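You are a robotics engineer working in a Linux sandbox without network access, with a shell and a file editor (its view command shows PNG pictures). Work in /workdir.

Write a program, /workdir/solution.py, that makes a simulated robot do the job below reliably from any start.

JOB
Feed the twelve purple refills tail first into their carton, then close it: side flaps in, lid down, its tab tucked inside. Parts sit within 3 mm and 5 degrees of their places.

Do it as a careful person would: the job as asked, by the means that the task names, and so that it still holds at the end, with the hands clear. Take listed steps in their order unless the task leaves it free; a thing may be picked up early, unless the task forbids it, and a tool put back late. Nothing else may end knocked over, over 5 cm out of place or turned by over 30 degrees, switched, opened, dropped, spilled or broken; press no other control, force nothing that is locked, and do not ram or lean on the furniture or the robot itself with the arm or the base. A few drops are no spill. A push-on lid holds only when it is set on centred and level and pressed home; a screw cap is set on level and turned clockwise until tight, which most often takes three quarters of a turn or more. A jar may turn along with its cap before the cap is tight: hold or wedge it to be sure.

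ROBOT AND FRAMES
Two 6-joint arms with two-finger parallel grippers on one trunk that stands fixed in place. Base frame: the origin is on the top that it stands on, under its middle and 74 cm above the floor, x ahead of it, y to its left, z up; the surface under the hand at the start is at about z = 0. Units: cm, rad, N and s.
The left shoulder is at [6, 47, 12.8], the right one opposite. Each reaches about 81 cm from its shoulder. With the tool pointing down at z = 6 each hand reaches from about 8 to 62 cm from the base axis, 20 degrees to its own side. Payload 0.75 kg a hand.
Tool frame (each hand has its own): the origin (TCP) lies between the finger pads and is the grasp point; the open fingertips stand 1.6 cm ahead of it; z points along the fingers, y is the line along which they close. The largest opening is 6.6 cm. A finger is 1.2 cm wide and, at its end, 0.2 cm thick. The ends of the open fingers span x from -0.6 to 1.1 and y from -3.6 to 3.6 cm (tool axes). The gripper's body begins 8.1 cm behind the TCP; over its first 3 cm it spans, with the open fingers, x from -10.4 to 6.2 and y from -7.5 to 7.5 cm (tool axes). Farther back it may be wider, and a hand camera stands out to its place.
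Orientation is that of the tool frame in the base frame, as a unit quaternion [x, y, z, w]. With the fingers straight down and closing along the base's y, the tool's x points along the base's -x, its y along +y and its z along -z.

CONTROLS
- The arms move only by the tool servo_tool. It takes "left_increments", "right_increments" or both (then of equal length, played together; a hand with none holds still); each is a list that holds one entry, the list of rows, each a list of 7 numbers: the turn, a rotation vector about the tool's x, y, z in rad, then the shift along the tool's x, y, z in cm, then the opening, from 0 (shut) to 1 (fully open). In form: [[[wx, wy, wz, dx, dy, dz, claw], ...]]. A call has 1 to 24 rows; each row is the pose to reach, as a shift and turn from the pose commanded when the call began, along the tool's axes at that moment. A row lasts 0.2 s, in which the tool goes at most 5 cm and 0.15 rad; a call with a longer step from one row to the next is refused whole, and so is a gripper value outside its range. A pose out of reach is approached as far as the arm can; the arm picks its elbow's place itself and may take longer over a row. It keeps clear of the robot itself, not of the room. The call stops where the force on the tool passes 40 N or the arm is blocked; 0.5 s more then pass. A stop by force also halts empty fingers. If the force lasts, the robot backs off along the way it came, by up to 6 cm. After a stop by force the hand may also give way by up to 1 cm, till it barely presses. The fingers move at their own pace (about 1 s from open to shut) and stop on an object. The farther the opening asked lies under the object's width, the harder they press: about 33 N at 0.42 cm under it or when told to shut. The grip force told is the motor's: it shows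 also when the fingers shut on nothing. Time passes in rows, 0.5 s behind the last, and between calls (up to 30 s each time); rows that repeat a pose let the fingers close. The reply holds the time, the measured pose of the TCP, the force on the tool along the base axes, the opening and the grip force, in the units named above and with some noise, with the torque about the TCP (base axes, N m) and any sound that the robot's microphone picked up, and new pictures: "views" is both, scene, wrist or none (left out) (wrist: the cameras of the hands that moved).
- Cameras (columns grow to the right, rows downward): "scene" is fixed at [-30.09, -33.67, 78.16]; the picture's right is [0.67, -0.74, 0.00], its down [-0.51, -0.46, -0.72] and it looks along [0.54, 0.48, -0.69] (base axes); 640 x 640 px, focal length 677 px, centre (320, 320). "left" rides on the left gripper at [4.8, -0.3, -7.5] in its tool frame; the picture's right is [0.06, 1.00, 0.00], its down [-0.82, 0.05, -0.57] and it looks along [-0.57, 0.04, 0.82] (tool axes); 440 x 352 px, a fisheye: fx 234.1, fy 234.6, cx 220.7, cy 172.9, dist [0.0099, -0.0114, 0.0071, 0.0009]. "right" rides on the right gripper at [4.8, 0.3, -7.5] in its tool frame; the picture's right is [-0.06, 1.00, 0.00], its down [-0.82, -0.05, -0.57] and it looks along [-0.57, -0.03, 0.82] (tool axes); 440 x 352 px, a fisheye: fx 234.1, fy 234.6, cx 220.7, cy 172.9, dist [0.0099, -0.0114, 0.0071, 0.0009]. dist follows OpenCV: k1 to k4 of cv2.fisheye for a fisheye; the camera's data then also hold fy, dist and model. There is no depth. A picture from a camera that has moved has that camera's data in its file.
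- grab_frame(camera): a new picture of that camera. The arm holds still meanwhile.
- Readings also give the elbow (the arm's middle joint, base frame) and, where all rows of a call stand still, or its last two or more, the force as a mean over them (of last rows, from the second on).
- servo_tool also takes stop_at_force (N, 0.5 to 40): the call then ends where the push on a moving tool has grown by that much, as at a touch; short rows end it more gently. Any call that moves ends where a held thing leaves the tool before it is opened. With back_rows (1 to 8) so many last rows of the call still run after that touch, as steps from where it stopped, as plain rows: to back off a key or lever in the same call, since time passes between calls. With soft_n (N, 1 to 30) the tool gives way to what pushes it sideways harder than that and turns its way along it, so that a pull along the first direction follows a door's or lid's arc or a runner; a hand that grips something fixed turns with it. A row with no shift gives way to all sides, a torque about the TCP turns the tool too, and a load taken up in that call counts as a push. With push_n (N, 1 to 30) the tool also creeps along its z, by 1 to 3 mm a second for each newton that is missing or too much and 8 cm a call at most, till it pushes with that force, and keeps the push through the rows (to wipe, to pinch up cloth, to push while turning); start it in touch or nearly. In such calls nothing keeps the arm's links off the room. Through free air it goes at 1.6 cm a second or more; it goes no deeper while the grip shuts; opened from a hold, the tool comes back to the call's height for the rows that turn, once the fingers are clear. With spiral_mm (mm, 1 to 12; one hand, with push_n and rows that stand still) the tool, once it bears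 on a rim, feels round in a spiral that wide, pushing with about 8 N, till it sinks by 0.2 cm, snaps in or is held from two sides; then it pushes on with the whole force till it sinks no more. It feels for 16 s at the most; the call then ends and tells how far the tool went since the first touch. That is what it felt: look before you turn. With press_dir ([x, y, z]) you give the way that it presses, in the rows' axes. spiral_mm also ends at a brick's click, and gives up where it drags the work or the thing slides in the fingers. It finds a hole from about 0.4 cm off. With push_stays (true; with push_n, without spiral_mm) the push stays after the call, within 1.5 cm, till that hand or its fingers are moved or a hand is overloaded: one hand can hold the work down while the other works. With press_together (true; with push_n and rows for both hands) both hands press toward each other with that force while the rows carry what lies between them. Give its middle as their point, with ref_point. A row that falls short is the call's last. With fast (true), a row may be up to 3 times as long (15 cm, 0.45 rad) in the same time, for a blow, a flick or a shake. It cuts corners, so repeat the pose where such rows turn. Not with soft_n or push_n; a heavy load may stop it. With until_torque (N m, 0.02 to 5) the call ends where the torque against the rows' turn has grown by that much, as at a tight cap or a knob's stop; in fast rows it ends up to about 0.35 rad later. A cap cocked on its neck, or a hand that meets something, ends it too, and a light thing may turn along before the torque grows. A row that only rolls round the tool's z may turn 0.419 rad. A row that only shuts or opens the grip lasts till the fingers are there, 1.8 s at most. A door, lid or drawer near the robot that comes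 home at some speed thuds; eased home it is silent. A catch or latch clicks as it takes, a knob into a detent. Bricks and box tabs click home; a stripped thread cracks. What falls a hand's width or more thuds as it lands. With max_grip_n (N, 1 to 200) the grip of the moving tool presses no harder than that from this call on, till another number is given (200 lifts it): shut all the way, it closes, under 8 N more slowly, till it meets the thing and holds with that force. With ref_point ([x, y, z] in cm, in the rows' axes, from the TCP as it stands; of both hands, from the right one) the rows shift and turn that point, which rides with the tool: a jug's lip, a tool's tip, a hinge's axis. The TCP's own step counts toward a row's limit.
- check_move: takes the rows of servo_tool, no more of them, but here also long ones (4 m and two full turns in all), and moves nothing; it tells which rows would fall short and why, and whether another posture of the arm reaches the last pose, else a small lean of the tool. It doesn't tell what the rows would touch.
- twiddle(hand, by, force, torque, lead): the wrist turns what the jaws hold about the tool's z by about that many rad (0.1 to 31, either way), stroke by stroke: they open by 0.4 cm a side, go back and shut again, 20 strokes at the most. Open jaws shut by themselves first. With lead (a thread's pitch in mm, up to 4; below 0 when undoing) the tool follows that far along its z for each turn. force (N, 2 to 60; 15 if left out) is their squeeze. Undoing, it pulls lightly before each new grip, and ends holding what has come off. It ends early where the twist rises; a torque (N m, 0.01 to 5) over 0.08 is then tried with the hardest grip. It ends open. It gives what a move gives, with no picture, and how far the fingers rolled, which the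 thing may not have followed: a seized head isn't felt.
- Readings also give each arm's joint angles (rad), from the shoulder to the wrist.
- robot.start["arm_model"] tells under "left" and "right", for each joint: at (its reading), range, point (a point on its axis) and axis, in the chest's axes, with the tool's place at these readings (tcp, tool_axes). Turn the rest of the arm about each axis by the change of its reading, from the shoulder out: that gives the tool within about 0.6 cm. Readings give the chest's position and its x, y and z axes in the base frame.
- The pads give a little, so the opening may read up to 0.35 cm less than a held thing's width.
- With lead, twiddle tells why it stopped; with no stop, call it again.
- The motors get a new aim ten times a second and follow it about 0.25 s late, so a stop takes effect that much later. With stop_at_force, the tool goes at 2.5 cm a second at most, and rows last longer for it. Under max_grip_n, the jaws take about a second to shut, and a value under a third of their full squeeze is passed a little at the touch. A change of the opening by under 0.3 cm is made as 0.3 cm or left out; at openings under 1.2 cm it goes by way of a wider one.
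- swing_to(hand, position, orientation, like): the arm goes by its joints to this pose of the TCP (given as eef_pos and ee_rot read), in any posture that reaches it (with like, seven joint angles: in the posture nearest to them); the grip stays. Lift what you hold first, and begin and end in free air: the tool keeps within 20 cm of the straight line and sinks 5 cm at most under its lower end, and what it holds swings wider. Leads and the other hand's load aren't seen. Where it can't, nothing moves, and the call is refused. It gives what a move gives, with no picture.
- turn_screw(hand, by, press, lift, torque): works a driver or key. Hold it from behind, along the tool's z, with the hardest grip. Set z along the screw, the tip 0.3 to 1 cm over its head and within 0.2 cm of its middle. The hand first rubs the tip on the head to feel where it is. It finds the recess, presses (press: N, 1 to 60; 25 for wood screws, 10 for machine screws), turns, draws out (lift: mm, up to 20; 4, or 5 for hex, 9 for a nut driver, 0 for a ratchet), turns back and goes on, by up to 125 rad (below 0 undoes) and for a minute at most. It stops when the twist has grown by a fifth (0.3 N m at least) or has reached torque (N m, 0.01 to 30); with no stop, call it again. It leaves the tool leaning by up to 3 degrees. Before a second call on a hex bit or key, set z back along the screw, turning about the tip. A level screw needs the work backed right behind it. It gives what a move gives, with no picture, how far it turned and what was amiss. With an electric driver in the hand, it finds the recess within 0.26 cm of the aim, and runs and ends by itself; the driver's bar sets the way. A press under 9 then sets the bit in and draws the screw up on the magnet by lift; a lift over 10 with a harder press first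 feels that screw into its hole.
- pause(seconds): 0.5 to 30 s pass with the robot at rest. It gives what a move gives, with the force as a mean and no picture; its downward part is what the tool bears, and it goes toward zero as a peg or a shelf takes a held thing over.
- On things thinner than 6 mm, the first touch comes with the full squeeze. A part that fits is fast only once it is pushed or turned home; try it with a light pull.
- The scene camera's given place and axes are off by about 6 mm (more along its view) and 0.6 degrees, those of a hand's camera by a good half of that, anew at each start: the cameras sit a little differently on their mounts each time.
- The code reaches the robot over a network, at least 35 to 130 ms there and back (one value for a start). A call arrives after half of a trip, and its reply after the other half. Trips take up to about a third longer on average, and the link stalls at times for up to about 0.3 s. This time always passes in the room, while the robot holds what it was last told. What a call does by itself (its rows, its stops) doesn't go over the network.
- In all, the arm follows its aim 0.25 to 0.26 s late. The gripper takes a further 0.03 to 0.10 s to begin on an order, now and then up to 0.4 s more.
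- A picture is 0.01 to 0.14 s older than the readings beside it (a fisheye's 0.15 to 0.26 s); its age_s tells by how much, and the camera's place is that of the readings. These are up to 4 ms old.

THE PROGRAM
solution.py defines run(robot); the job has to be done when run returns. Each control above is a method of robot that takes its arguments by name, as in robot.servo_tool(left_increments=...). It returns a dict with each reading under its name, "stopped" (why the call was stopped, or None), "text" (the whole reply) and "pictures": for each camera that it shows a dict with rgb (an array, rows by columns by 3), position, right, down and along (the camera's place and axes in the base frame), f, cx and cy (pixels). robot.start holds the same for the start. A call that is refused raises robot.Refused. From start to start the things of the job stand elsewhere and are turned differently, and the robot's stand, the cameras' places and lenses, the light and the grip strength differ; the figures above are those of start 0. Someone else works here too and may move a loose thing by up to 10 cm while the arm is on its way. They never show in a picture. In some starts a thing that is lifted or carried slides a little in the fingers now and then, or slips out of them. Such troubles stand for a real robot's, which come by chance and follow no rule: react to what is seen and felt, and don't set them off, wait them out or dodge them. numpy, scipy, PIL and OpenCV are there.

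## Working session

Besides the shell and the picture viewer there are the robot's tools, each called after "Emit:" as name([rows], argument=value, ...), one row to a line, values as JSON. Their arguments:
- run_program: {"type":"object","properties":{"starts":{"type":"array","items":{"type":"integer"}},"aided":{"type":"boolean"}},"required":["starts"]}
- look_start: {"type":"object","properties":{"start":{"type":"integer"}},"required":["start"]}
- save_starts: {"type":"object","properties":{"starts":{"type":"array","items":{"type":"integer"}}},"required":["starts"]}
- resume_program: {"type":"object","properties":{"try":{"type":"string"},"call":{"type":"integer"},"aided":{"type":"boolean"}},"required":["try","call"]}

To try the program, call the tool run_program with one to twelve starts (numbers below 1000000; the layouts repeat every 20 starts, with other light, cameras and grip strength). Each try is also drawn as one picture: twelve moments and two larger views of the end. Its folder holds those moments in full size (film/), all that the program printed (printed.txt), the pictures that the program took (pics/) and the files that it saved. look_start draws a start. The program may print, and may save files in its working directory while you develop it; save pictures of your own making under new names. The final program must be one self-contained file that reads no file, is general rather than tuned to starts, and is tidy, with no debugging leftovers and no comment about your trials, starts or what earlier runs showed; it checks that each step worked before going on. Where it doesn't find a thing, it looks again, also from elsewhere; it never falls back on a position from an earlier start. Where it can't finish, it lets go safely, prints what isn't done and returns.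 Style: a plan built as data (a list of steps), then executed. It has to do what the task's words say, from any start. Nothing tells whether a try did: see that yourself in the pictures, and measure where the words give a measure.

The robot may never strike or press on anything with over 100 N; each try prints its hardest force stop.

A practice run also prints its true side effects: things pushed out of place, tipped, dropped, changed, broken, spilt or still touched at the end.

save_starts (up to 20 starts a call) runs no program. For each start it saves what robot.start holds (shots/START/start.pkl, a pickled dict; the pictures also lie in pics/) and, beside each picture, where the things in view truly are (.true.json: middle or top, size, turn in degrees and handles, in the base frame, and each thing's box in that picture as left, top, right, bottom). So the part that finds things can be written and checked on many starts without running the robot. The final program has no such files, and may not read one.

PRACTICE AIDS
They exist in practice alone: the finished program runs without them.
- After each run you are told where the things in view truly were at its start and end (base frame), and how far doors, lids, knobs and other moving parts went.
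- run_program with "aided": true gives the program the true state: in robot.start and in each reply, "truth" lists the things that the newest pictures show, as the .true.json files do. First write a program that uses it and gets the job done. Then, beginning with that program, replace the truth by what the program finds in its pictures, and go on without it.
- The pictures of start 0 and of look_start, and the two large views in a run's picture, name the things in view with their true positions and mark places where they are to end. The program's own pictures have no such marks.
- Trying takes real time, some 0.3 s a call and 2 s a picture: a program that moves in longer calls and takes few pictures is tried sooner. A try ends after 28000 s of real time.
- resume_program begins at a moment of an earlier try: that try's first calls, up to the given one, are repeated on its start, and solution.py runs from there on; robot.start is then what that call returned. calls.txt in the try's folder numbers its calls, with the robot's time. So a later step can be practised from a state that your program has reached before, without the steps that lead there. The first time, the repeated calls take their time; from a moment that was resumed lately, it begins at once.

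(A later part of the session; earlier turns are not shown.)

```bash
cd /workdir && cat src/d_job.py
```

```text
# ---------------------------------------------------------------- getting ready

STEEP, FLAT = 40, 68       # degrees by which the fingers lean from straight down


def steep(arm, x, y, z):
    """A pose with y counted toward the arm's own side."""
    return np.array([x, y * arm.side, z], float), arm.tilted(STEEP)


def park(arm):
    arm.move(steep(arm, 0, 25, 29), opening=OPENING)


def find_work(cell, attempt):
    if cell.survey() is None:
        for arm in cell.arms.values():
            arm.move((np.array([30 - 6 * attempt, arm.side * (26 + 6 * attempt), 36]), arm.pose()[1]))
        raise Trouble("the board is not in view")


def take_posture(cell, attempt):
    """Brings each hand over its own racks, in the posture in which it works."""
    for arm in cell.arms.values():
        p, R = arm.pose()
        arm.move((np.array([8, arm.side * max(22, abs(p[1])), 33]), R))
    for arm in cell.arms.values():
        view = steep(arm, 0, 20 - 3 * attempt, 30 + attempt)
        arm.swing(view)
        arm.calibrate()
        arm.locate()
        arm.settle(view, 0.3)
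        arm.look()
    for arm in cell.arms.values():
        park(arm)


def learn_offsets(cell, attempt, hand):
    """Looks at the board from where the hand will let a refill go, and from where it will hold one up."""
    arm = cell.arms[hand]
    arm.move(steep(arm, 0, 10, 29), steep(arm, -1, -1, 27))
    arm.look()
    arm.move(steep(arm, -1, -1, 38.5))
    arm.look()
    park(arm)


# ---------------------------------------------------------------- the refills

GRASP = 18.0               # the height at which a refill is taken from its rack
CARRY = 22.8               # the height at which a refill's tail travels
LEAN = 2.1                 # degrees by which a refill is set down leaning toward the hinge


class Load:
    """A refill that hangs by its head in an arm's fingers: its tail and its axis in the tool frame."""

    def __init__(self, arm, slot):
        self.arm, self.slot = arm, slot
        p, R = arm.pose()
        self.tail = R.T @ (np.array([*slot, SLOT_FOOT]) - p) * [1, 0, 1]
        self.up = unit(R[2] * [1, 0, 1])

    def where(self):
        p, R = self.arm.pose()
        return p + R @ self.tail, R @ self.up

    def pose(self, tail, lean=0.0):
        R = turn([0, np.radians(lean), 0]) @ axes([0, 0, 1], [0, 1, 0]) @ axes(self.up, self.arm.tilted(STEEP)[1]).T
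        return np.asarray(tail, float) - R @ self.tail, R

    def bring(self, goal, within, tries, speed, lean=0.0):
        for _ in range(tries):
            tail, up = self.where()
            if (abs(tail - goal) < within).all() and abs(up[:2] - [np.radians(lean), 0]).max() < 0.011:
                break
            self.arm.move(self.pose(goal, lean), speed=speed)

    def inspect(self, view):
        """Checks in a scene picture that the refill is there and hangs as it was taken."""
        tail, up = self.where()
        angle = swing_of(view, tail + LENGTH * up, up)
        if angle is None and self.arm.width() < 0.08:
            raise Dropped("the fingers hold no refill")
        if angle is not None and abs(angle) > np.radians(3.5):
            swung = turn(self.arm.pose()[1][0] * [0, angle, 0])
            self.tail, self.up = swung @ self.tail, swung @ self.up
            raise Trouble("the refill has swung in the fingers")


def pick(arm):
    """Draws the outermost refill on the arm's side out of its rack."""
    slot = next((slot for slot in arm.cell.slots if slot[1] * arm.side > 0), None)
    if slot is None:
        raise Trouble("no refill is left in the racks on this side")
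    x, y = slot[0], abs(slot[1])
    over, head = steep(arm, x, y + 0.6, 22.3), steep(arm, x, y + 0.6, GRASP)
    arm.move(steep(arm, x, y, 26), over, opening=2.6)
    arm.cell.survey()
    arm.look()
    arm.settle(over, 0.3, 1)
    arm.move(head, speed=1.2)
    arm.settle(head, 0.15, 2)
    arm.look()
    arm.grip(0, 5)
    arm.load = Load(arm, slot)
    arm.cell.slots.remove(slot)
    p, R = arm.pose()
    arm.move((p + [0, 0, 6], R), speed=1.2)


def enter(load, x, y):
    """Carries the refill over the flap, and dips its tail into the mouth at x and y."""
    arm = load.arm
    here = load.where()[0]
    arm.move(load.pose([*here[:2], CARRY]))
    arm.move(load.pose([x, np.clip(here[1], -7, 7), CARRY]), load.pose([x, y, CARRY]))
    arm.move(load.pose([x, y, RIM + 1.4]), speed=1)
    view = arm.cell.survey()
    arm.look()
    load.inspect(view)
    load.bring([x, y, RIM + 0.8], [0.15, 0.2, 0.6], 6, 1)
    arm.move(load.pose([x, y, RIM - 1.8]), speed=0.5)
    if load.where()[0][2] > RIM - 1.1:
        arm.move(load.pose(load.where()[0] - [0, 0, 0.8]), speed=0.5)
    if load.where()[0][2] > RIM - 1.0:
        raise Trouble("the refill's tail has caught at the mouth")


def lower(load, x, y, height):
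    """Slides the refill down in front of the others, and sets its tail over x and y."""
    arm = load.arm
    mouth, low, out = load.where()[0][0], max(x - 0.4, -2.1), np.sign(y)
    middle = mouth + (low - mouth) * (0.5 if low < mouth else 0.3)
    arm.move(load.pose([mouth, 0.9 * out, 17]), load.pose([middle, 1.05 * out, 14], 0.5),
             load.pose([low, 1.1 * out, 8], 1.3), load.pose([low, 1.1 * out, height + 0.9], LEAN), speed=0.8)
    arm.locate()
    load.bring([max(x - 0.25, -2.1), 1.1 * out, height], [0.25, 0.2, 0.3], 3, 0.4, LEAN)
    if load.where()[0][2] > height + 1:
        raise Trouble("the refill does not slide down")
    arm.creep(load.tail, [x, y])


def let_go(arm, tight):
    """Opens a little and draws off. A refill that a tight place holds up is taken again and pushed down."""
    arm.load = None
    arm.grip(0.8)
    p, R = arm.pose()
    if tight:
        arm.grip(0)
        arm.move((p - [0, 0, 0.9], R), speed=0.5)
        arm.grip(0.8)
    arm.move((p + [0, 0, 2.5], R), speed=1)
    arm.move(steep(arm, 0.3, 0, 26), opening=5.3)
    arm.locate()
    arm.move(steep(arm, 0, 12, 27))


def feed(cell, attempt, hand, mouth, place, height):
    """One refill from its rack to its place, which is in the row across from the hand."""
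    arm = cell.arms[hand]
    for other in cell.arms.values():
        if other is not arm and abs(other.pose()[0][1]) < 22:
            park(other)
    try:
        if arm.load is None:
            pick(arm)
        enter(arm.load, max(mouth - 0.3 * attempt, -1.8), -0.6 * arm.side)
    except Dropped:
        cell.slots.insert(0, arm.load.slot)
        arm.load = None
        raise
    with suppress(Dropped):        # from here on, it can only fall into the carton
        lower(arm.load, place, -1.22 * arm.side, height)
    let_go(arm, tight=place < -1.9)


# ---------------------------------------------------------------- the closure

PINCH = 4.45               # the opening that stands the tab upright under the lid


def fingertip(arm, R, x, y, height, opening):
    """The pose that has the front finger's lowest corner at x and y, and that high over the rim."""
    across = R[:, 1] * np.sign(R[0, 1])
    return np.array([x, y * arm.side, RIM + height]) + across * opening / 2 - R @ TIP, R


def flat(arm, x, y, height, opening=0.0, twist=10):
    """Fingers that come from the side, twisted so that the back one is the higher."""
    return fingertip(arm, arm.tilted(FLAT) @ turn([0, 0, np.radians(twist) * arm.side]), x, y, height, opening)


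def astride(arm, x, height, opening, roll):
    """Fingers astride the lid, rolled so that the back one reaches down to the carton's wall."""
    return fingertip(arm, arm.tilted(STEEP, -roll), x, 0, height, opening)


def stand_by(arm):
    arm.move((np.array([0, 14 * arm.side, 27]), arm.tilted(FLAT)), opening=OPENING)


def view_from_above(arm):
    arm.move(steep(arm, 0, -1, 27), opening=OPENING)
    return arm.look()


def fold_flap(cell, attempt, hand, x, opening, twist):
    """Sweeps the flap on the hand's side inward with the front finger, which stays on it."""
    arm = cell.arms[hand]
    stand_by(arm)
    cell.survey()
    arm.look()
    arm.move(flat(arm, -3, 6, 2, OPENING, twist))
    arm.locate()
    outside, under, bent, down = (flat(arm, x, y, height, opening, twist)
                                  for y, height in ((5.2, 0.55), (3.6, 0.6), (2.3, 1.3), (1.4, 0.55)))
    arm.move(outside, opening=opening)
    arm.locate()
    arm.settle(outside)
    arm.move(under, bent, speed=0.5)
    arm.move(down, speed=0.5)
    arm.locate()
    arm.settle(down)
    if np.linalg.norm(arm.pose()[0] - down[0]) > 0.7:
        raise Trouble("the finger has not got onto the flap")


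def meet_lid(arm):
    """Comes from behind the half-shut lid and leans on it."""
    arm.move(flat(arm, 1.9, 4, 3.4), opening=0)
    arm.move(flat(arm, 1.7, 1.2, 3.3))
    arm.settle(flat(arm, 1.7, 1.2, 3.3))
    arm.glide(flat(arm, 0.1, 1.2, 2.3), pressing=True)


def lid_under(arm):
    """The angle, in degrees, of a lid that leans against the arm's fingertips."""
    p, R = arm.pose()
    x, _, z = p + R @ TIP
    return np.degrees(np.arctan2(z - RIM - 0.33, 2.65 - x))


def press_lid(arm, depth):
    """Presses until the lid lies flat, and takes the hand away."""
    for extra in (0, 0.5, 1):
        arm.glide(flat(arm, -1.2, 1.2, depth - extra), pressing=True)
        if lid_under(arm) < 1.8:
            break
    arm.glide(flat(arm, -1.2, 1.2, 3), pressing=True)
    stand_by(arm)


def lower_lid(cell, attempt):
    """The left hand's back finger draws the lid over the flaps; the right hand then presses it flat."""
    left, right = cell.arms.values()
    for x, opening, twist in ((-0.6, 4.0, 20), (-0.7, 3.0, 24), (-0.9, 2.1, 24)):
        left.glide(flat(left, x, 1.4, 0.55, opening, twist), opening)
    right.move(flat(right, -0.9, 2.8, 0.9), speed=0.5)
    right.move(flat(right, -0.9, 5, 1.5), speed=1)
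    meet_lid(right)
    left.move(flat(left, -0.9, 3, 0.8, 2.8, 24), opening=2.8, speed=0.5)
    left.move(flat(left, -1.2, 5.5, 1.2, 2.8, 24), speed=1)
    right.glide(flat(right, -0.7, 1.2, 1.4), pressing=True)
    press_lid(right, 0.1)
    left.move(steep(left, 0, 7, 27))
    camera = view_from_above(left)
    if lid_angle(camera) > 62 or flap_shows(camera, 1) or flap_shows(camera, -1):
        raise Trouble("the lid does not lie over both flaps")


def hold_lid(arm, height):
    """Holds the lid ajar under the fingertips."""
    arm.move(flat(arm, -3, 6, 3.4, OPENING), opening=OPENING)
    arm.locate()
    meet_lid(arm)
    arm.glide(flat(arm, -0.8, 1.2, height), pressing=True)
    arm.locate()
    arm.settle(flat(arm, -0.8, 1.2, height))


def pinch_tab(arm, holder, overlap):
    """Squeezes gently from the tab's edge to the back wall, while the holder lets the crease rise.

    The front finger reaches down past a straight tab's edge by overlap, so that its pad takes it.
    """
    above = astride(arm, -3.65, 3.8, OPENING, 15)
    arm.move((above[0] + [0, 4 * arm.side, 0.6], above[1]))
    arm.locate()
    arm.move(above)
    arm.locate()
    arm.settle(above)
    lid = np.radians(lid_under(holder))
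    height = np.clip(LID * np.sin(lid) + TAB * np.sin(lid - 0.21) - overlap, 0.5, 1.3)
    beside = astride(arm, -3.55, height, OPENING, 15)
    arm.move(beside, speed=0.8)
    arm.locate()
    arm.settle(beside)
    arm.glide(astride(arm, -2.85, height - 0.15, 5.4, 15), 5.4, pressing=True, max_grip_n=5)
    arm.glide(astride(arm, -2.3, 0.6, PINCH, 13), PINCH, pressing=True)
    for _ in range(4):
        if arm.width() > PINCH + 0.3 and lid_under(holder) < 28:
            p, R = holder.pose()
            holder.move((p + [0, 0, 0.3], R), speed=0.3)
            arm.grip(PINCH, 6)
    if arm.width() > PINCH + 0.3:
        raise Trouble("the tab does not fold")
    arm.glide(astride(arm, -2.1, 0.35, PINCH, 11), PINCH, max_grip_n=1.5)


def sink_tab(arm, pincher):
    """Lowers the lid until the pinched tab has entered behind the front wall; the pinch then lets go."""
    if lid_under(arm) > 31:
        raise Trouble("the lid stands too high to be pressed")
    arm.glide(flat(arm, -1.0, 1.2, 0.3))
    if lid_under(arm) > 14:
        pincher.grip(PINCH + 0.32)
        arm.glide(flat(arm, -1.0, 1.2, 0), pressing=True)
    if lid_under(arm) > 16:
        raise Trouble("the lid does not go down")
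    pincher.glide(astride(pincher, -2.5, 1.5, 5.4, 12), 5.4, pressing=True)
    pincher.move(steep(pincher, 0, 4, 26), opening=OPENING, max_grip_n=200)


def tuck_tab(cell, attempt):
    """The right hand holds the lid ajar, the left pinches the tab under, and the right presses both home."""
    left, right = cell.arms.values()
    height, overlap = (1.4, 0.5) if attempt % 4 == 0 else (1.5, 0.9)     # a tab that was bent before hangs lower
    tucked = attempt > 0 and lid_angle(view_from_above(left)) < 10
    left.move(steep(left, 0, 12, 28), opening=OPENING)
    cell.survey()
    hold_lid(right, height)
    if not tucked:
        pinch_tab(left, right, overlap)
        sink_tab(right, left)
    press_lid(right, -0.3)
    cell.call("pause", seconds=2)
    if lid_angle(view_from_above(left)) > 4:
        raise Trouble("the lid does not stay down, so its tab is not home")


def clear_hands(cell, attempt):
    for arm in cell.arms.values():
        park(arm)


# ---------------------------------------------------------------- the plan

Step = namedtuple("Step", "words action arguments tries")

# The carton fills from the hinge forward, the two rows taking turns to go first.
# Each refill: the hand, the x at which it enters, the x of its tail, and the height it is let go at.
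REFILLS = [(("left", "right", "right", "left")[n % 4], min(-0.2, 0.22 - 0.17 * n),
            min(1.0, 1.15 - 0.59 * (n // 2) - 0.2 * (n % 2)), 5.6 if n < 4 else 5.1) for n in range(12)]

PLAN = [
    Step("find the board", find_work, (), 4),
    Step("bring the hands over the racks", take_posture, (), 3),
    Step("sight the carton with the left hand", learn_offsets, ("left",), 3),
    Step("sight the carton with the right hand", learn_offsets, ("right",), 3),
    *(Step(f"feed refill {n + 1}", feed, refill, 5) for n, refill in enumerate(REFILLS)),
    Step("fold in the right flap", fold_flap, ("right", -0.9, 0.0, 10), 3),
    Step("fold in the left flap", fold_flap, ("left", -0.6, OPENING, 16), 3),
    Step("bring the lid down", lower_lid, (), 1),
    Step("tuck in the tab", tuck_tab, (), 8),
    Step("clear the hands", clear_hands, (), 2),
]


def withdraw(arm):
    """Lifts the hand straight up, clear of the work; an empty hand first loosens its fingers."""
    p, R = arm.pose()
    if arm.load is None:
        arm.grip(min(OPENING, arm.width() + 1), max_grip_n=200)
        lifted = p + [0, 0, max(0.0, 27 - p[2])]
        arm.move((lifted, R), (lifted + [0, 5 * arm.side * (abs(p[1]) < 10), 0], R), speed=1)
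    else:
        arm.move((p + [0, 0, max(0.0, CARRY - arm.load.where()[0][2])], R), speed=1)


def put_back(arm):
    """Stands the refill in hand in its rack again. The fingers open only once its tail is in the slot."""
    load = arm.load
    here, (x, y) = load.where()[0], load.slot
    arm.move(*(load.pose([*spot, CARRY]) for spot in ((-1, here[1]), (-1, 7 * arm.side), (x, y))))
    for dx, dy in ((0, 0), (0, 0.3), (0, -0.3), (0.2, 0), (-0.2, 0), (0, 0.6), (0, -0.6)):
        arm.move(load.pose([x + dx, y + dy, RACK + 3]), speed=1.2)
        arm.locate()
        load.bring([x + dx, y + dy, RACK + 0.7], [0.1, 0.12, 0.4], 6, 0.6)
        arm.move(load.pose([x + dx, y + dy, RACK - 1.5]), speed=0.4)
        if load.where()[0][2] < RACK - 0.8:
            arm.move(load.pose([x, y, SLOT_FOOT + 0.5]), speed=0.5)
            arm.load = None
            break
    withdraw(arm)


def carry_out(cell, step):
    """Tries a step until it has worked; False where it never does."""
    for attempt in range(step.tries):
        try:
            step.action(cell, attempt, *step.arguments)
            return True
        except (Trouble, cell.robot.Refused) as trouble:
            print(f"{step.words}: {trouble}")
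        for arm in reversed(cell.arms.values()):
            if arm.name in step.arguments or not step.arguments:
                with suppress(Trouble, cell.robot.Refused):
                    withdraw(arm)
    return False


def run(robot):
    cell = Cell(robot)
    for number, step in enumerate(PLAN):
        if not carry_out(cell, step):
            for arm in cell.arms.values():
                with suppress(Trouble, robot.Refused):
                    withdraw(arm)
                    if arm.load is not None:
                        put_back(arm)
            print("Not done:", "; ".join(left.words for left in PLAN[number:]))
            return
    print("Done: twelve refills are in the carton, and it is closed.")
```

```bash
cd /workdir && cp final_v2.py solution.py && cat score.py && python3 score.py | tail -40 && cat fc.py && cat src/y_fill.py
```

```text
import sys,json,glob,numpy as np
from fc import pack
for f in sorted(glob.glob('runs/*/truth.txt')):
    try: J=[json.loads(l) for l in open(f)]
    except Exception: continue
    K=[j for j in J if j['tag']=='end']
    if not K: continue
    R=pack(K[-1]); E=[]
    rows=[[r for r in R if r[1]*s>0] for s in (-1,1)]
    if any(len(r)!=6 for r in rows): continue
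    for row in rows: E+=[(r[0]-(1.63-.652*k),abs(r[1])-1.3,r[4],abs(90-r[3])) for k,r in enumerate(row)]
    E=np.array(E); d=np.hypot(E[:,0],E[:,1]); tw=abs(E[:,2])*(E[:,3]>0)
    print(f[5:-10].replace('_start',':'),'pos max %.2f n>.3 %d | y %.2f | twist max %d n>4 %d | lean %s'%(d.max(),(d>.3).sum(),1.3+E[:,1].mean(),tw.max(),(tw>4).sum(),''.join('%d'%e for e in E[:6,3])))
049:3013 pos max 0.66 n>.3 1 | y 1.16 | twist max 11 n>4 7 | lean 111223
049:3136 pos max 0.71 n>.3 2 | y 1.16 | twist max 9 n>4 6 | lean 233334
057:1021 pos max 0.85 n>.3 8 | y 1.22 | twist max 4 n>4 0 | lean 233455
057:1384 pos max 0.74 n>.3 7 | y 1.21 | twist max 4 n>4 0 | lean 122333
057:3013 pos max 0.83 n>.3 8 | y 1.21 | twist max 3 n>4 0 | lean 123333
059:1021 pos max 0.48 n>.3 6 | y 1.18 | twist max 0 n>4 0 | lean 000000
067:1021 pos max 0.70 n>.3 7 | y 1.16 | twist max 4 n>4 0 | lean 001112
067:1384 pos max 0.84 n>.3 10 | y 1.23 | twist max 2 n>4 0 | lean 012234
072:1021 pos max 0.41 n>.3 1 | y 1.20 | twist max 8 n>4 3 | lean 122333
075:1021 pos max 0.34 n>.3 2 | y 1.20 | twist max 11 n>4 5 | lean 122223
075:3013 pos max 0.54 n>.3 6 | y 1.22 | twist max 20 n>4 2 | lean 000123
076:1021 pos max 0.37 n>.3 2 | y 1.21 | twist max 0 n>4 0 | lean 000000
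081:1021 pos max 0.44 n>.3 4 | y 1.23 | twist max 7 n>4 5 | lean 311110
081:1384 pos max 0.54 n>.3 6 | y 1.23 | twist max 10 n>4 5 | lean 322110
087:1384 pos max 1.16 n>.3 7 | y 1.18 | twist max 15 n>4 4 | lean 112220
088:1021 pos max 0.44 n>.3 3 | y 1.23 | twist max 11 n>4 5 | lean 111113
088:1384 pos max 0.45 n>.3 4 | y 1.18 | twist max 11 n>4 7 | lean 111220
090:1021 pos max 0.34 n>.3 4 | y 1.19 | twist max 11 n>4 5 | lean 233334
090:1384 pos max 0.33 n>.3 3 | y 1.18 | twist max 14 n>4 6 | lean 122334
091:1021 pos max 0.44 n>.3 3 | y 1.23 | twist max 16 n>4 3 | lean 011221
091:1384 pos max 0.52 n>.3 2 | y 1.21 | twist max 10 n>4 4 | lean 011223
092:1021 pos max 0.64 n>.3 9 | y 1.21 | twist max 12 n>4 2 | lean 002211
092:1384 pos max 0.56 n>.3 9 | y 1.19 | twist max 12 n>4 4 | lean 001122
093:1021 pos max 0.42 n>.3 5 | y 1.22 | twist max 13 n>4 3 | lean 211110
096:1021 pos max 0.83 n>.3 10 | y 1.23 | twist max 8 n>4 1 | lean 012333
096:1384 pos max 0.53 n>.3 5 | y 1.24 | twist max 11 n>4 2 | lean 122223
097:1021 pos max 1.03 n>.3 8 | y 1.23 | twist max 5 n>4 2 | lean 345667
097:1384 pos max 1.03 n>.3 8 | y 1.23 | twist max 4 n>4 0 | lean 234556
098:1021 pos max 0.83 n>.3 9 | y 1.22 | twist max 8 n>4 1 | lean 234445
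098:1384 pos max 1.03 n>.3 10 | y 1.24 | twist max 3 n>4 0 | lean 123455
119:1021 pos max 0.57 n>.3 6 | y 1.21 | twist max 5 n>4 1 | lean 111224
import sys,json,numpy as np
def pack(j):
    O=np.array(j['O']); R=[]
    for t in j['truth']:
        if t['name']=='purple ink refill' and abs(t['centre'][1]-O[1])<4 and t['centre'][2]<25:
            yaw=(t['yaw']+90)%180-90
            R.append((*(np.array(t['centre'])-O),t['tilt'],yaw,t['yaw']))
    return sorted(R,key=lambda r:-r[0])
def top(j):
    O=np.array(j['O']); s=''
    for t in j['truth']:
        if t['name'].endswith('lid'): s+='t%+.0f%+.0f '%tuple(10*(np.array(t['pivot'])-O-[2.05,0,0])[:2])
    return s
def f(r):
    return '%.1f%s%.0f%s%d%+d%s'%(r[0],'LR'[int(r[1]>0)],abs(r[1])*10-10,'/' if r[3]!=90 else '|',abs(90-r[3]),r[4],'^%.1f'%(r[2]-10.5) if r[2]>10.7 else '')
def fmt(j): return top(j)+' '.join(f(r) for r in pack(j))
def errs(j):
    R=pack(j); out=[]
    for s in (-1,1):
        row=[r for r in R if r[1]*s>0]
        if len(row)!=6: return 'n/a'
        out.append([(r[0]-(1.63-.652*k),abs(r[1])-1.33,r[4],abs(90-r[3])) for k,r in enumerate(row)])
    E=[out[(k+i)%2][k] for k in range(6) for i in range(2)]
    return 'dx '+' '.join('%+3.0f'%(100*e[0]) for e in E)+' | dy '+' '.join('%.0f'%(-10*e[1]) for e in E)+' | tw '+' '.join('%d'%e[2] for e in E)+' | lean '+''.join('%d'%e[3] for e in E)+' | worst %.2f %.1f'%(max(np.hypot(e[0],e[1]) for e in E),max(np.hypot(e[2]*(e[3]>0),e[3]) for e in E))
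if __name__=='__main__':
    mode=sys.argv[1]
    for d in sys.argv[2:]:
        J=[json.loads(l) for l in open(d+'/truth.txt')]
        if mode=='steps':
            print(d[5:])
            for j in J:
                if j['tag'].startswith('feed'): print(' ',j['tag'][12:],fmt(j))
        elif mode=='early':
            print(d[5:])
            for j in J[:24]:
                if 'trial' not in j['tag'] and 'held' not in j['tag']: print(' ',j['tag'].replace('feed refill ',''),fmt(j))
        elif mode=='err':
            K=[j for j in J if j['tag']=='end']; print(d[5:],top(K[-1]),errs(K[-1])) if K else print(d,'no end')
        else:
            for j in J:
                if j['tag'].split()[0] in mode.split(','): print(' ',j['n'],j['tag'],fmt(j))

# ---- fill study hooks
import json
_let_go=let_go
def dump(tag):
    if D.truth: log('truth',json.dumps(dict(tag=tag,n=D.n,O=D.O.tolist(),truth=D.truth)))
def let_go(arm,*a,**k):
    arm.cell.picture(arm.name); p,R=arm.pose(); tail,up=arm.load.where() if arm.load else (p*0,p*0)
    log('release',D.step,arm.name[0],tail,np.degrees(up[:2])); dump('held '+D.step)
    _let_go(arm,*a,**k); dump(D.step)
def close_up(cell,attempt):
    arm=cell.arms['left']
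    for y,z in ((-1,27),(0.5,24.5)):
        arm.move(steep(arm,-0.5,y,z+1.5),opening=5.3); arm.move(steep(arm,-0.5,y,z),speed=1); cell.call('pause',seconds=1)
        keep(arm,arm.look(),'fill'); dump('end')
    arm.move(steep(arm,0,0,27),steep(arm,0,12,27))
def fill_only():
    PLAN[16:]=[Step('look',close_up,(),1)]
def fill_and_close():
    PLAN.insert(16,Step('look',close_up,(),1))
```

```bash
cd /workdir && cat src/c_arm.py
```

```text
# ---------------------------------------------------------------- the arms

OPENING = 6.6
# A finger's outline as its hand's camera sees it, wide open, in the tool frame.
FINGER = np.array([[1.852, 5.299, -3.171], [0.858, 3.332, 1.637], [-0.105, 3.286, 1.532], [-2.067, 3.772, -4.5]])
TIP = np.array([-0.1, 0, 1.55])            # the lowest corner of the shut fingers
POSTURE = [0.8, -0.4, 0, 2.0, 0.5, 0.9, 2.3]
DEAD_BAND = np.array([4, 8, 5.5, 3.5, 3.5, 3.5]) * 1e-3   # rad that a joint trails its aim by friction
SAG = 1.0                  # by which a hand hangs under its aim


class Trouble(Exception):
    """A step could not be done."""


class Dropped(Trouble):
    """The refill has left the fingers."""


def fit_fingers(given, brightness):
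    """A hand camera laid onto the outline of its open fingers, and the share of the worse one that matches."""
    points, tangents = [], []
    for side in (1, -1):
        corners = FINGER * [1, side, 1]
        for i, (first, last, count) in enumerate([(0.05, 0.92, 14), (0.25, 0.75, 5), (0.04, 0.95, 24)]):
            edge = corners[i + 1] - corners[i]
            points += [corners[i] + t * edge for t in np.linspace(first, last, count)]
            tangents += [side * unit(edge)] * count
    points, tangents = np.array(points), np.array(tangents)
    stiffness = np.diag(1 / np.array([0.9, 0.9, 1.2, 0.0105, 0.0105, 0.0105]) ** 2)
    strain = np.zeros(6)
    for reach in (20, 12, 6, 3, 2):
        camera = given.nudged(strain)
        uv, n, _ = camera.normals(points, tangents)
        offset, rise = steepest_rise(np.sqrt(brightness), uv, n, reach)
        good = rise > 0.3 * np.median(rise)
        step, rest = robust_step(camera.slopes(points[good], n[good]), offset[good],
                                 max(0.5, reach / 5), stiffness, strain)
        strain = strain + step
    good[good] = abs(rest) < 0.7
    return given.nudged(strain), good.reshape(2, -1).mean(1).min()


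def past_fingers(mount, width):
    """1 where a hand's camera sees past its own fingers, else 0."""
    height, breadth = mount.rgb.shape[:2]
    free = np.ones((height, breadth), np.uint8)
    for side, far in ((1, breadth + 50), (-1, -50)):
        a, b, c, d = (FINGER - [0, (OPENING - width) / 2, 0]) * [1, side, 1]
        uv = mount.project([a, (a + b) / 2, b, c, d, d + 0.45 * (d - c)])
        corners = np.vstack([[far, uv[0, 1] - 12], uv[0] - [0, 10], uv[1:],
                             [uv[-1, 0], height + 50], [far, height + 50]])
        cv2.fillPoly(free, [np.round(corners).astype(np.int32)], 0)
    return cv2.erode(free, np.ones((9, 9), np.uint8)).astype(np.float32)


class Offsets:
    """How far a hand truly is from its readings (a shift and a turn, base frame).

    This is a smooth function of the hand's pose, learnt from all its pictures as a Gaussian
    process. The board may drift meanwhile; its age counts how far it may have done so.
    """

    SPREAD = np.diag(np.array([1.2, 1.2, 1.2, 0.05, 0.05, 0.05]) ** 2)
    DRIFT = np.diag(np.array([0.01, 0.01, 0, 0, 0, 0.0002]) ** 2)

    def __init__(self):
        self.seen, self.firmness, self.pull = np.zeros((0, 13)), [], []
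        self.weights, self.gain = np.zeros(0), np.zeros((0, 0))

    @staticmethod
    def key(p, R, age):
        return np.r_[p / 40, R.ravel() / 1.8, age][None]

    def kernel(self, a, b):
        d = cdist(a[:, :12], b[:, :12])
        smooth = 1 + np.exp(-d * d / 2) + 0.003 * np.exp(-3 * d)
        return np.kron(smooth, self.SPREAD) + np.kron(np.minimum.outer(a[:, 12], b[:, 12]), self.DRIFT)

    def mean(self, key):
        return self.kernel(key, self.seen) @ self.weights

    def doubt(self, key):
        k = self.kernel(key, self.seen)
        return self.kernel(key, key) - k @ self.gain @ k.T

    def learn(self, key, offset, firmness):
        """Takes in the offset that a picture gave when weighed against what was known."""
        self.pull.append(firmness @ offset + np.linalg.solve(self.doubt(key), offset - self.mean(key)))
        self.firmness.append(firmness)
        self.seen = np.vstack([self.seen, key])
        firm = block_diag(*self.firmness)
        inverse = np.linalg.inv(np.eye(len(firm)) + firm @ self.kernel(self.seen, self.seen))
        self.weights, self.gain = inverse @ np.concatenate(self.pull), inverse @ firm


class Arm:
    """One arm, steered in the board's frame. Its camera tells how far the readings are off."""

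    def __init__(self, cell, name):
        self.cell, self.name = cell, name
        self.side = 1 if name == "left" else -1
        start = cell.robot.start
        self.model = {key: np.array(value) for key, value in start["arm_model"][name].items()}
        camera, (p, R) = Camera(start["pictures"][name]), self.reading()
        self.given = self.mount = camera.at(R.T @ (camera.p - p), R.T @ camera.R)
        self.brightest = blurred(camera.rgb).mean(2)
        self.offsets = Offsets()
        self.aim, self.slack, self.opening = self.reading(), np.zeros(6), OPENING
        self.meant = None          # where the last move led, had nothing held the tool back
        self.load = None

    def reading(self):
        state = self.cell.state
        return (np.array(state[self.name + "_eef_pos"], float),
                Rotation.from_quat(state[self.name + "_ee_rot"]).as_matrix())

    def width(self):
        return self.cell.state[self.name + "_grip_width"]

    def joints(self):
        return np.array(self.cell.state[self.name + "_joint angles"], float)

    def pose(self):
        """Where the tool truly is on the board."""
        p, R = self.reading()
        offset = self.offsets.mean(Offsets.key(p, R, self.cell.age))
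        return self.cell.axes.T @ (p + offset[:3] - self.cell.origin), self.cell.axes.T @ turn(offset[3:]) @ R

    def as_read(self, p, R):
        """What the readings are where the tool truly is at this pose on the board."""
        true = read = self.cell.origin + self.cell.axes @ p, self.cell.axes @ R
        for _ in range(3):
            offset = self.offsets.mean(Offsets.key(*read, self.cell.age))
            read = true[0] - offset[:3], turn(-offset[3:]) @ true[1]
        return read

    def tilted(self, tilt, roll=0.0):
        """Fingers closing along x, leaning by tilt toward this arm, their ends swung to +x by roll."""
        s, c = np.sin(np.radians(tilt)), np.cos(np.radians(tilt))
        return turn([0, -np.radians(roll), 0]) @ axes([0, -self.side * s, -c], [0, -self.side * c, s])

    def jacobian(self, joints):
        model, R, t, lines = self.model, np.eye(3), np.zeros(3), []
        for axis, point, angle in zip(model["axis"], model["point"], joints - model["at"]):
            lines.append((R @ axis, R @ point + t))
            step = turn(axis * angle)
            t, R = t + R @ (point - step @ point), R @ step
        tcp = R @ model["tcp"] + t
        return np.array([np.r_[np.cross(a, tcp - o), a] for a, o in lines if a.any()]).T

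    def aims(self, start, way, speed, least=1):
        """Aims that lead the tool from start (as read) along the way, each joint's friction allowed for."""
        joints = self.joints()
        driven = self.model["axis"].any(1)
        p, R = start
        lead, lead_turn, slack = self.aim[0] - p, self.aim[1] @ R.T, self.slack
        for goal, goal_R in (self.as_read(*pose) for pose in way):
            step = np.r_[goal - p, turn_of(goal_R @ R.T)]
            count = max(least, int(max(np.linalg.norm(step[:3]) / speed, np.linalg.norm(step[3:]) / 0.1)) + 1)
            for _ in range(count):
                p, R = p + step[:3] / count, turn(step[3:] / count) @ R
                J = self.jacobian(joints)
                change = np.linalg.lstsq(J, step / count, rcond=1e-4)[0]
                joints[driven] += change
                slack = np.where(abs(change) * count > 0.001, DEAD_BAND * np.sign(change), slack)
                extra = J @ (slack - self.slack)
                yield p + lead + extra[:3], turn(extra[3:]) @ lead_turn @ R, slack

    def play(self, aims, openings=None, **options):
        """Sends the aims, with an opening in cm for each; False where card sliding off a finger cut that short."""
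        steps = list(zip(aims, openings or [self.opening] * len(aims)))
        for i in range(0, len(steps), 24):
            p0, R0 = self.aim
            part = steps[i:i + 24]
            rows = [np.r_[turn_of(R0.T @ R), R0.T @ (p - p0), opening / OPENING].tolist() for (p, R, _), opening in part]
            stopped = self.cell.call("servo_tool", **{self.name + "_increments": [rows]}, **options)["stopped"]
            (p, R, self.slack), self.opening = part[-1]
            self.aim = self.reading() if stopped else (p, R)
            if stopped:
                self.meant = self.pose()
                if "held thing" not in stopped:
                    raise Trouble(stopped)
                if self.load is not None:
                    raise Dropped("the refill has slipped out")
                arm = self.cell.arms["left" if "left hand" in stopped else "right"]
                arm.aim = p, R = arm.reading()
                arm.play([(p + [0, 0, SAG], R, arm.slack)] * 2)
                return False
        return True

    def move(self, *way, speed=2.5, opening=None, **options):
        """Goes through the poses (position, axes) at speed cm a row."""
        if opening is not None:
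            self.opening = opening
        aims = list(self.aims(self.reading(), way, speed))
        self.meant = way[-1]
        if not self.play(aims + aims[-1:], **options):
            self.move(way[-1], speed=speed)

    def glide(self, pose, opening=0.0, pressing=False, **options):
        """Goes slowly to the pose, the opening in step. A pressing tool does not make up for its lag."""
        aims = list(self.aims(self.as_read(*self.meant) if pressing else self.reading(), [pose], 1.0, 6))
        openings = np.linspace(self.opening, opening, len(aims) + 1)[1:].tolist()
        self.meant = pose
        if not self.play(aims + aims[-1:], openings + [opening], **options):
            self.move(pose, speed=0.5)

    def miss(self, pose):
        """How far the tool is from the pose, in cm, a turn counted at 15 cm from it."""
        p, R = self.pose()
        return max(np.linalg.norm(p - pose[0]), 15 * np.linalg.norm(turn_of(pose[1] @ R.T)))

    def settle(self, pose, within=0.12, tries=3):
        for _ in range(tries):
            if self.miss(pose) < within:
                break
            self.move(pose, speed=1.5)
        self.meant = pose

    def creep(self, point, goal):
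        """Edges a point of the tool frame to an x and y by shoulder and elbow, which slip least."""
        for _ in range(16):
            p, R = self.pose()
            gap = goal - (p + R @ point)[:2]
            if abs(gap).max() < 0.07:
                break
            J = self.jacobian(self.joints())[:, [0, 2]]
            motion = self.cell.axes.T @ (J[:3] + np.cross(J[3:].T, self.reading()[1] @ point).T)
            change = np.linalg.solve(motion[:2], gap)
            change = np.where(abs(change) > 0.001, np.clip(change, -0.003, 0.003), 0)
            slack = self.slack.copy()
            slack[[0, 2]] = np.where(change, DEAD_BAND[[0, 2]] * np.sign(change), slack[[0, 2]])
            step = J @ (change + 0.3 * (slack - self.slack)[[0, 2]])
            self.play([(self.aim[0] + step[:3], turn(step[3:]) @ self.aim[1], slack)] * 2)

    def grip(self, opening, rows=4, **options):
        self.opening = opening
        self.play([(*self.aim, self.slack)] * rows, **options)

    def swing(self, pose):
        p, R = self.as_read(*pose)
        self.cell.call("swing_to", hand=self.name, position=p.tolist(), like=POSTURE,
                       orientation=Rotation.from_matrix(R).as_quat().tolist())
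        self.cell.call("pause", seconds=1)
        self.aim, self.slack = (p, R), np.zeros(6)

    def calibrate(self):
        """Finds how the camera sits on the hand. Only the fingers stay dark in all pictures."""
        self.brightest = np.maximum(self.brightest, blurred(self.camera().rgb).mean(2))
        self.mount, match = fit_fingers(self.given, self.brightest)
        if match < 0.7:
            raise Trouble(f"the {self.name} hand's camera does not make out its fingers")

    def camera(self):
        """A new picture, placed on the board by the readings."""
        p, R = self.pose()
        return Camera(self.cell.picture(self.name)).at(p + R @ self.mount.p, R @ self.mount.R)

    def locate(self):
        """Corrects the readings by a picture of the board; returns the camera, or None."""
        cell, guess = self.cell, self.camera()
        p, R = self.reading()
        key, free = Offsets.key(p, R, cell.age), past_fingers(self.mount, self.width())
        to_nudge = np.kron(np.eye(2), cell.axes.T)
        to_nudge[:3, 3:] = cell.axes.T @ np.cross(np.eye(3), R @ self.mount.p).T
        doubt = to_nudge @ self.offsets.doubt(key) @ to_nudge.T
        span = min(9, int(np.degrees(3 * np.sqrt(doubt.diagonal()[3:].max()))))
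        start = aim(guess, cell.slots, free, span) if span > 1 else guess
        camera, match, firmness = fit_board(start, cell.slots, free, guess, EDGE_NOISE ** 2 * np.linalg.inv(doubt))
        if match < 0.6:
            return None
        true_R = cell.axes @ camera.R @ self.mount.R.T
        offset = np.r_[cell.origin + cell.axes @ camera.p - true_R @ self.mount.p - p, turn_of(true_R @ R.T)]
        self.offsets.learn(key, offset, to_nudge.T @ firmness @ to_nudge / EDGE_NOISE ** 2)
        cell.age += 1
        return camera

    def look(self):
        """Like locate, for places where the hand must not go on unless it has seen the board."""
        camera = self.locate() or self.locate()
        if camera is None:
            raise Trouble(f"the {self.name} hand's camera does not find the board")
        return camera


class Cell:
    """The robot, its newest readings and what is known of the board."""

    def __init__(self, robot):
        self.robot, self.state = robot, dict(robot.start)
        self.origin, self.axes, self.view = np.zeros(3), np.eye(3), None
        self.slots, self.age = list(SLOTS), 0
        self.arms = {name: Arm(self, name) for name in ("left", "right")}

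    def call(self, control, **arguments):
        reply = getattr(self.robot, control)(**arguments)
        self.state.update(reply)
        return reply

    def picture(self, camera):
        return self.call("grab_frame", camera=camera)["pictures"][camera]

    def survey(self):
        """A new scene picture placed in the board's frame, which follows the board where that has moved."""
        camera, known = Camera(self.picture("scene")), self.view
        view = find_board(camera, self.slots, known)
        if view is None:
            return known and camera.at(known.p, known.R)
        ends = np.array([[0, 22, 6], [0, -22, 6]])
        moved = known is not None and abs(view.project(ends) - known.project(ends)).max() > 2.5
        if known is None or moved:
            self.view, (self.origin, self.axes) = view, board_frame(camera, view)
        if moved:
            self.age += 2500
            raise Trouble("the board has moved")
        return view
```

```bash
cd /workdir && cat src/e83.py && sed -n 1,114p src/z_dbg.py
```

```text
GRASP=19.5
def pick(arm):
    slot = next((slot for slot in arm.cell.slots if slot[1] * arm.side > 0), None)
    x, y = slot[0], abs(slot[1])
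    over, head = steep(arm, x, y + 0.7, 22.3), steep(arm, x, y + 0.7, GRASP)
    arm.move(steep(arm, x, y, 26), over, opening=2.6)
    arm.cell.survey()
    arm.look()
    arm.settle(over, 0.3, 1)
    arm.move(head, speed=1.2)
    arm.settle(head, 0.15, 2)
    arm.look()
    arm.grip(0, 5)
    arm.load = Load(arm, slot)
    p, R = arm.pose()
    arm.load.depth = SLOT_FOOT+LENGTH-(p+R@TIP)[2]
    arm.cell.slots.remove(slot)
    arm.move((p + [0, 0, 6], R), speed=1.2)
def led(arm,pose):
    p,R=arm.as_read(*pose); lead=np.mean(arm.leads[-5:],0)
    return p+lead[:3],turn(lead[3:])@R
Goal=namedtuple('Goal','x y z lean')
INWARD=1.0
def posed(load,tail,lean):
    R=turn([-load.arm.side*np.radians(INWARD),0,0])@load.pose(tail,lean)[1]
    return np.asarray(tail,float)-R@load.tail,R
def way(load,g):
    arm=load.arm; out=-arm.side
    goal=np.array([g.x+BIAS[arm.name],g.y*out+BIASY[arm.name],g.z]); room=np.clip(g.x+1.85,.1,.8)
    return goal,lambda t,u,back=0:posed(load,goal+[-room*t-back,-out*(.55*u+back),4.5*u],g.lean)
def error(load,g):
    goal,at=way(load,g); return load.where()[0]-goal,np.degrees(turn_of(load.arm.pose()[1]@at(0,0)[1].T))
def stroke(load,g,prev,learn=True):
    arm=load.arm; goal,at=way(load,g); slack=DEAD_BAND*[-1,1,1,1,-1,-1]
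    rows=[]
    if prev is not None:
        was=way(load,prev)[1]; rows=[was(0,0,.35),was(.2,.3,.35),was(.7,.7,.25)]
        a,b=was(1,1,.2)[0],at(1,1)[0]; k=2+int(abs(a-b)[1]/.25)
        rows+=[(a+(b-a)*(i+1)/k,at(1,1)[1]) for i in range(k)]+[at(1,1)]*2
    rows+=[at(t,t) for t in (.8,.6,.4,.25,.1,0,0,0)]
    arm.play([(*led(arm,r),slack) for r in rows])
    p,R=arm.reading(); lead=np.r_[arm.aim[0]-p,turn_of(arm.aim[1]@R.T)]
    arm.leads.append(lead)
    log('lead',D.step[12:],arm.name[0],lead[:3],np.degrees(lead[3:]))
def note(load,g,tag):
    arm=load.arm; arm.locate(); dump('stroke %s'%D.step[12:]); tail,up=load.where(); e,off=error(load,g)
    log('ob',D.n,'  held',leans(),'  ',tag,'e',e,off,'mid',(tail+9*up)[:2])
def lower(load,n):
    arm=load.arm; out=-arm.side; mouth=load.where()[0]; g=goal_of(n,load); prev=None
    first=not hasattr(arm,'leads'); trial=Goal(-.6,1.0,4,0)
    top=way(load,trial if first else g)[1](1,1); end=top[0]+top[1]@load.tail
    for z in (15,11):
        arm.move(load.pose([*(end+(mouth-end)*(z-end[2])/12)[:2],z],0),speed=1)
    arm.move(top,speed=1)
    if first:
        p,R=arm.reading(); arm.leads=[np.r_[arm.aim[0]-p,turn_of(arm.aim[1]@R.T)]]
        for i in range(3): stroke(load,trial,prev); arm.leads=arm.leads[i==0:]; prev=trial
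        arm.locate()
    for i in range(12):
        stroke(load,g,prev); prev=g
        for look in (0,1):
            e,off=error(load,g)
            bad=max(abs(e[1])/.15,abs(e[2])/.2,abs(off).max()/.6,abs(off[1])/.25,abs(e[0])/.08)
            good=bad<1+.1*i
            if look or not (good or i==0): break
            note(load,g,'go%d'%i)
        log('all',D.step[12:],arm.name[0],i,e,off)
        if good: break
def _lg(arm, tight):
    load=arm.load; arm.load = None; before=arm.pose()
    arm.grip(0.4,5)
    p, R = arm.pose(); log('all','   opened',p-before[0],np.degrees(turn_of(R@before[1].T)),arm.width(),'tip',p+R@TIP,'depth %.2f'%load.depth)
    arm.move((p + [0, 0, 1.6], R), speed=.4)
    arm.move(steep(arm, -.3, 0, 24),speed=1)
    arm.move(steep(arm, -.3, 0, 26.5),opening=5.3)
    keep(arm,arm.locate() or arm.camera(),'fill'); log('ob',D.n,D.step[12:],leans())
    arm.move(steep(arm, 0, 12, 27))
_let_go=_lg
def feed(cell, attempt, hand, n):
    arm = cell.arms[hand]; other,=[a for a in cell.arms.values() if a is not arm]
    if abs(other.pose()[0][1]) < 22: park(other)
    if arm.load is None: pick(arm)
    enter(arm.load, np.clip(XS[n]-.8,-1.75,-.3), -0.9 * arm.side)
    lower(arm.load, n)
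    let_go(arm, False)
BIAS={'left':-.02,'right':.07}; BIASY={'left':.06,'right':-.06}
XS=[1.63-.652*(k//2)+.13*(-1)**k for k in range(12)]
def goal_of(n,load):
    top=18-load.depth   # from the tail to the fingertip
    return Goal(XS[n],1.55,(20.6 if n<1 else 20.4 if n>9 else 20.1)-top,0.0)
PLAN[4:16]=[Step(f"feed refill {n + 1}", feed, (('left','right')[n%2], n), 2) for n in range(12)]
def put_back(arm): pass
def rods():
    T=[(*(np.array(t['centre'])-D.O),t['tilt']) for t in D.truth if t['name']=='purple ink refill']
    return sorted([r for r in T if abs(r[1])<4],key=lambda r:-r[0])
def pivot():
    for t in D.truth:
        if t['name'].endswith('lid'): return 'c%+.0f%+.0f'%tuple(10*(np.array(t['pivot'])-D.O-[2.1,0,0])[:2])
    return 'c?'
def leans():
    S=rods()
    return pivot()+' '+' | '.join(' '.join('%.1f:%.0f%s'%(r[0],abs(r[1])*10-10,'' if r[3]==90 else '/%d'%abs(90-r[3])) for r in S if r[1]*s>0) for s in (-1,1))
D.trace=False
def carry_out(cell,step,_c=carry_out):
    if step.words in('look',): state_of(cell,PLAN.index(step)+D.first)
    return _c(cell,step)
fill_only()

# ---- development hooks
import pickle,sys,zlib,base64
np.set_printoptions(precision=2,suppress=True,linewidth=170)
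class D: n=0; truth=None; O=None; cell=None; step=''; S=None; first=0; last=99; keep=False; trace=True
def log(name,*a): print(*a,file=open(name+'.txt','a'))
_call=Cell.call
def call(self,control,**a):
    r=_call(self,control,**a); D.n+=1; D.cell=self
    if D.O is None and self.robot.start.get('truth'):
        for t in self.robot.start['truth']:
            if t['name'].endswith('lid'): D.O=np.array([18.8,t['pivot'][1],0])
    if r.get('truth') and control=='grab_frame': D.truth=r['truth']
    if r.get('stopped') and not ('tuck' in D.step and 'held thing' in r['stopped']): print(f'[{D.n}] STOP',D.step,r['stopped'][:70])
    extra=[l for l in r.get('text','').split('\n') if not l.startswith(('clock','left_','right_','chest','left joints','right joints'))]
    if extra and control!='grab_frame': log('extra',D.n,D.step,extra)
    return r
Cell.call=call
def keep(arm,cam,tag):
    pickle.dump(dict(rgb=cam.rgb,p=cam.p,R=cam.R,f=cam.f,c=cam.c,k=cam.k,arm=arm.name,pose=arm.pose(),mount=(arm.mount.p,arm.mount.R),truth=D.truth,O=D.O,slots=list(arm.cell.slots)),open(f'{D.n:04d}_{arm.name[0]}_{tag}.pkl','wb'))
_locate=Arm.locate
def locate(self):
    p0,R0=self.pose(); cam=_locate(self); p,R=self.pose()
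    log('locate',f'[{D.n}] {self.name[0]} {D.step}','LOST' if cam is None else '',p,'jump',p-p0,np.degrees(turn_of(R@R0.T)).round(1))
    return cam
Arm.locate=locate
_above=view_from_above
def view_from_above(arm):
    cam=_above(arm); keep(arm,cam,'top'); log('close',D.n,'TOP %.1f'%lid_angle(cam),flap_shows(cam,1),flap_shows(cam,-1),parts()); return cam
def tips(a):
    p,R=a.pose(); c=R[:,1]*np.sign(R[0,1]); w=a.width()
    return 'F%s B%s w%.2f %.0fN'%((p+R@TIP-c*w/2)[[0,2]]-[0,RIM],(p+R@TIP+c*w/2)[[0,2]]-[0,RIM],w,a.cell.state[a.name+'_gripper_force']) if w>.3 else 'T%s'%((p+R@TIP)-[0,0,RIM])
def parts():
    if not D.truth: return ''
    d={t['name'][18:]:t for t in D.truth if 'now' in t}
    return ' '.join('%s %g'%(k[:3],v['now']) for k,v in sorted(d.items()))+(' %s'%(np.array(d['lid']['pivot'])-D.O).round(1)[:2] if 'lid' in d else '')
def inside():
    if not D.truth: return ''
    T=[(*(t['centre']-D.O),t['tilt']) for t in D.truth if 'refill' in t['name'] and 'carton' not in t['name'] and abs(t['centre'][1]-D.O[1])<4 and 'board' not in t['name']]
    return ' '.join('(%.1f %.1f|%g%s)'%(t[0],t[1],t[3],' HIGH%.1f'%t[2] if t[2]>10.7 else '') for t in sorted(T,key=lambda t:(t[1]>0,-t[0])))
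_glide=Arm.glide
def glide(self,*a,**k):
    ok=_glide(self,*a,**k)
    if D.trace and D.O is not None: self.cell.picture('scene')
    log('close',D.n,self.name[0],sys._getframe(1).f_code.co_name,tips(self),parts()); return ok
Arm.glide=glide
_grip=Arm.grip
def grip(self,*a,**k):
    ok=_grip(self,*a,**k)
    if 'tuck' in D.step and sys._getframe(1).f_code.co_name=='sink_tab':
        if D.trace and D.O is not None: self.cell.picture('scene')
        log('close',D.n,self.name[0],'loosen',tips(self),parts())
    return ok
Arm.grip=grip
_settle=Arm.settle
def settle(self,*a,**k):
    _settle(self,*a,**k)
    if 'tuck' in D.step and sys._getframe(1).f_code.co_name in('hold_lid','pinch_tab') and self.pose()[0][2]<23.5:
        if D.trace and D.O is not None: self.cell.picture('scene')
        log('close',D.n,self.name[0],'settled',tips(self),parts(),'est %.1f'%lid_under(self.cell.arms['right']))
Arm.settle=settle
_swing_of=swing_of
def swing_of(*a):
    r=_swing_of(*a); log('log',D.n,'swing',r if r is None else round(np.degrees(r),1)); return r
def held(load,tag):
    if not D.truth: return
    tail,up=load.where(); mid=tail+9*up
    T=[(np.array(t['centre'])-D.O,t['tilt']) for t in D.truth if t['name']=='purple ink refill']
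    c,tilt=min(T,key=lambda t:np.linalg.norm(t[0]-mid))
    log('held',D.n,D.step,load.arm.name[0],tag,c-mid,tilt,'w %.2f %.0fN'%(load.arm.width(),load.arm.cell.state[load.arm.name+'_gripper_force']))
_inspect=Load.inspect
def inspect(self,view):
    held(self,'mouth'); return _inspect(self,view)
Load.inspect=inspect
_creep=Arm.creep
def creep(self,*a):
    if self.load: held(self.load,'low')
    return _creep(self,*a)
Arm.creep=creep
def state_of(cell,number):
    cam=lambda c:{k:v for k,v in c.__dict__.items() if k!='rgb'}
    d=dict(cell=dict({k:v for k,v in cell.__dict__.items() if k not in('robot','state','arms')},view=cam(cell.view)),O=D.O,n=D.n,number=number,arms={h:dict({k:v for k,v in a.__dict__.items() if k not in('cell','mount','offsets','given','brightest')},
        mount=cam(a.mount),offsets=(a.offsets.seen,a.offsets.firmness,a.offsets.pull)) for h,a in cell.arms.items()})
    print('STATE',D.n,repr(base64.b85encode(zlib.compress(pickle.dumps(d)))),file=open(f'state_{number}_{D.n}.txt','w'))
def restore(robot,S):
    S=pickle.loads(zlib.decompress(base64.b85decode(S)))
    def cam(d): m=Camera.__new__(Camera); m.__dict__.update(d); m.rgb=np.zeros((352,440,3),np.uint8); return m
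    cell=Cell.__new__(Cell); cell.robot=robot; cell.state=dict(robot.start); cell.__dict__.update(S['cell']); cell.view=cam(cell.view); cell.arms={}
    if 'left_eef_pos' not in robot.start: cell.state.update(robot.pause(seconds=.5))
    D.n=S['n']; D.O=S['O']; D.first=S['number']
    for h,s in S['arms'].items():
        a=Arm.__new__(Arm); a.cell=cell; s=dict(s); a.mount=cam(s.pop('mount')); a.offsets=o=Offsets(); o.seen,o.firmness,o.pull=s.pop('offsets'); a.__dict__.update(s); cell.arms[h]=a
        firm=block_diag(*o.firmness); inv=np.linalg.inv(np.eye(len(firm))+firm@o.kernel(o.seen,o.seen)); o.weights,o.gain=inv@np.concatenate(o.pull),inv@firm
    return cell
_carry=carry_out
def carry_out(cell,step):
    number=PLAN.index(step)+D.first; D.step=step.words
    if number in (4,): state_of(cell,number)
    ok=_carry(cell,step)
    if 4<=number: log('log',D.n,step.words,inside())
    return ok
_run=run
def run(robot):
    global Cell
    if D.S:
        cell=restore(robot,D.S); Cell=lambda robot:cell; del PLAN[:D.first]
    _run(robot); print(parts())
_enter=enter
def enter(load,x,y):
    _move=Arm.move; zs=[]
    def move(self,*a,**k): _move(self,*a,**k); zs.append(round(load.where()[0][2],1))
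    Arm.move=move
    try: _enter(load,x,y)
    finally: Arm.move=_move; log('carry',D.step,load.arm.name[0],*zs)
```

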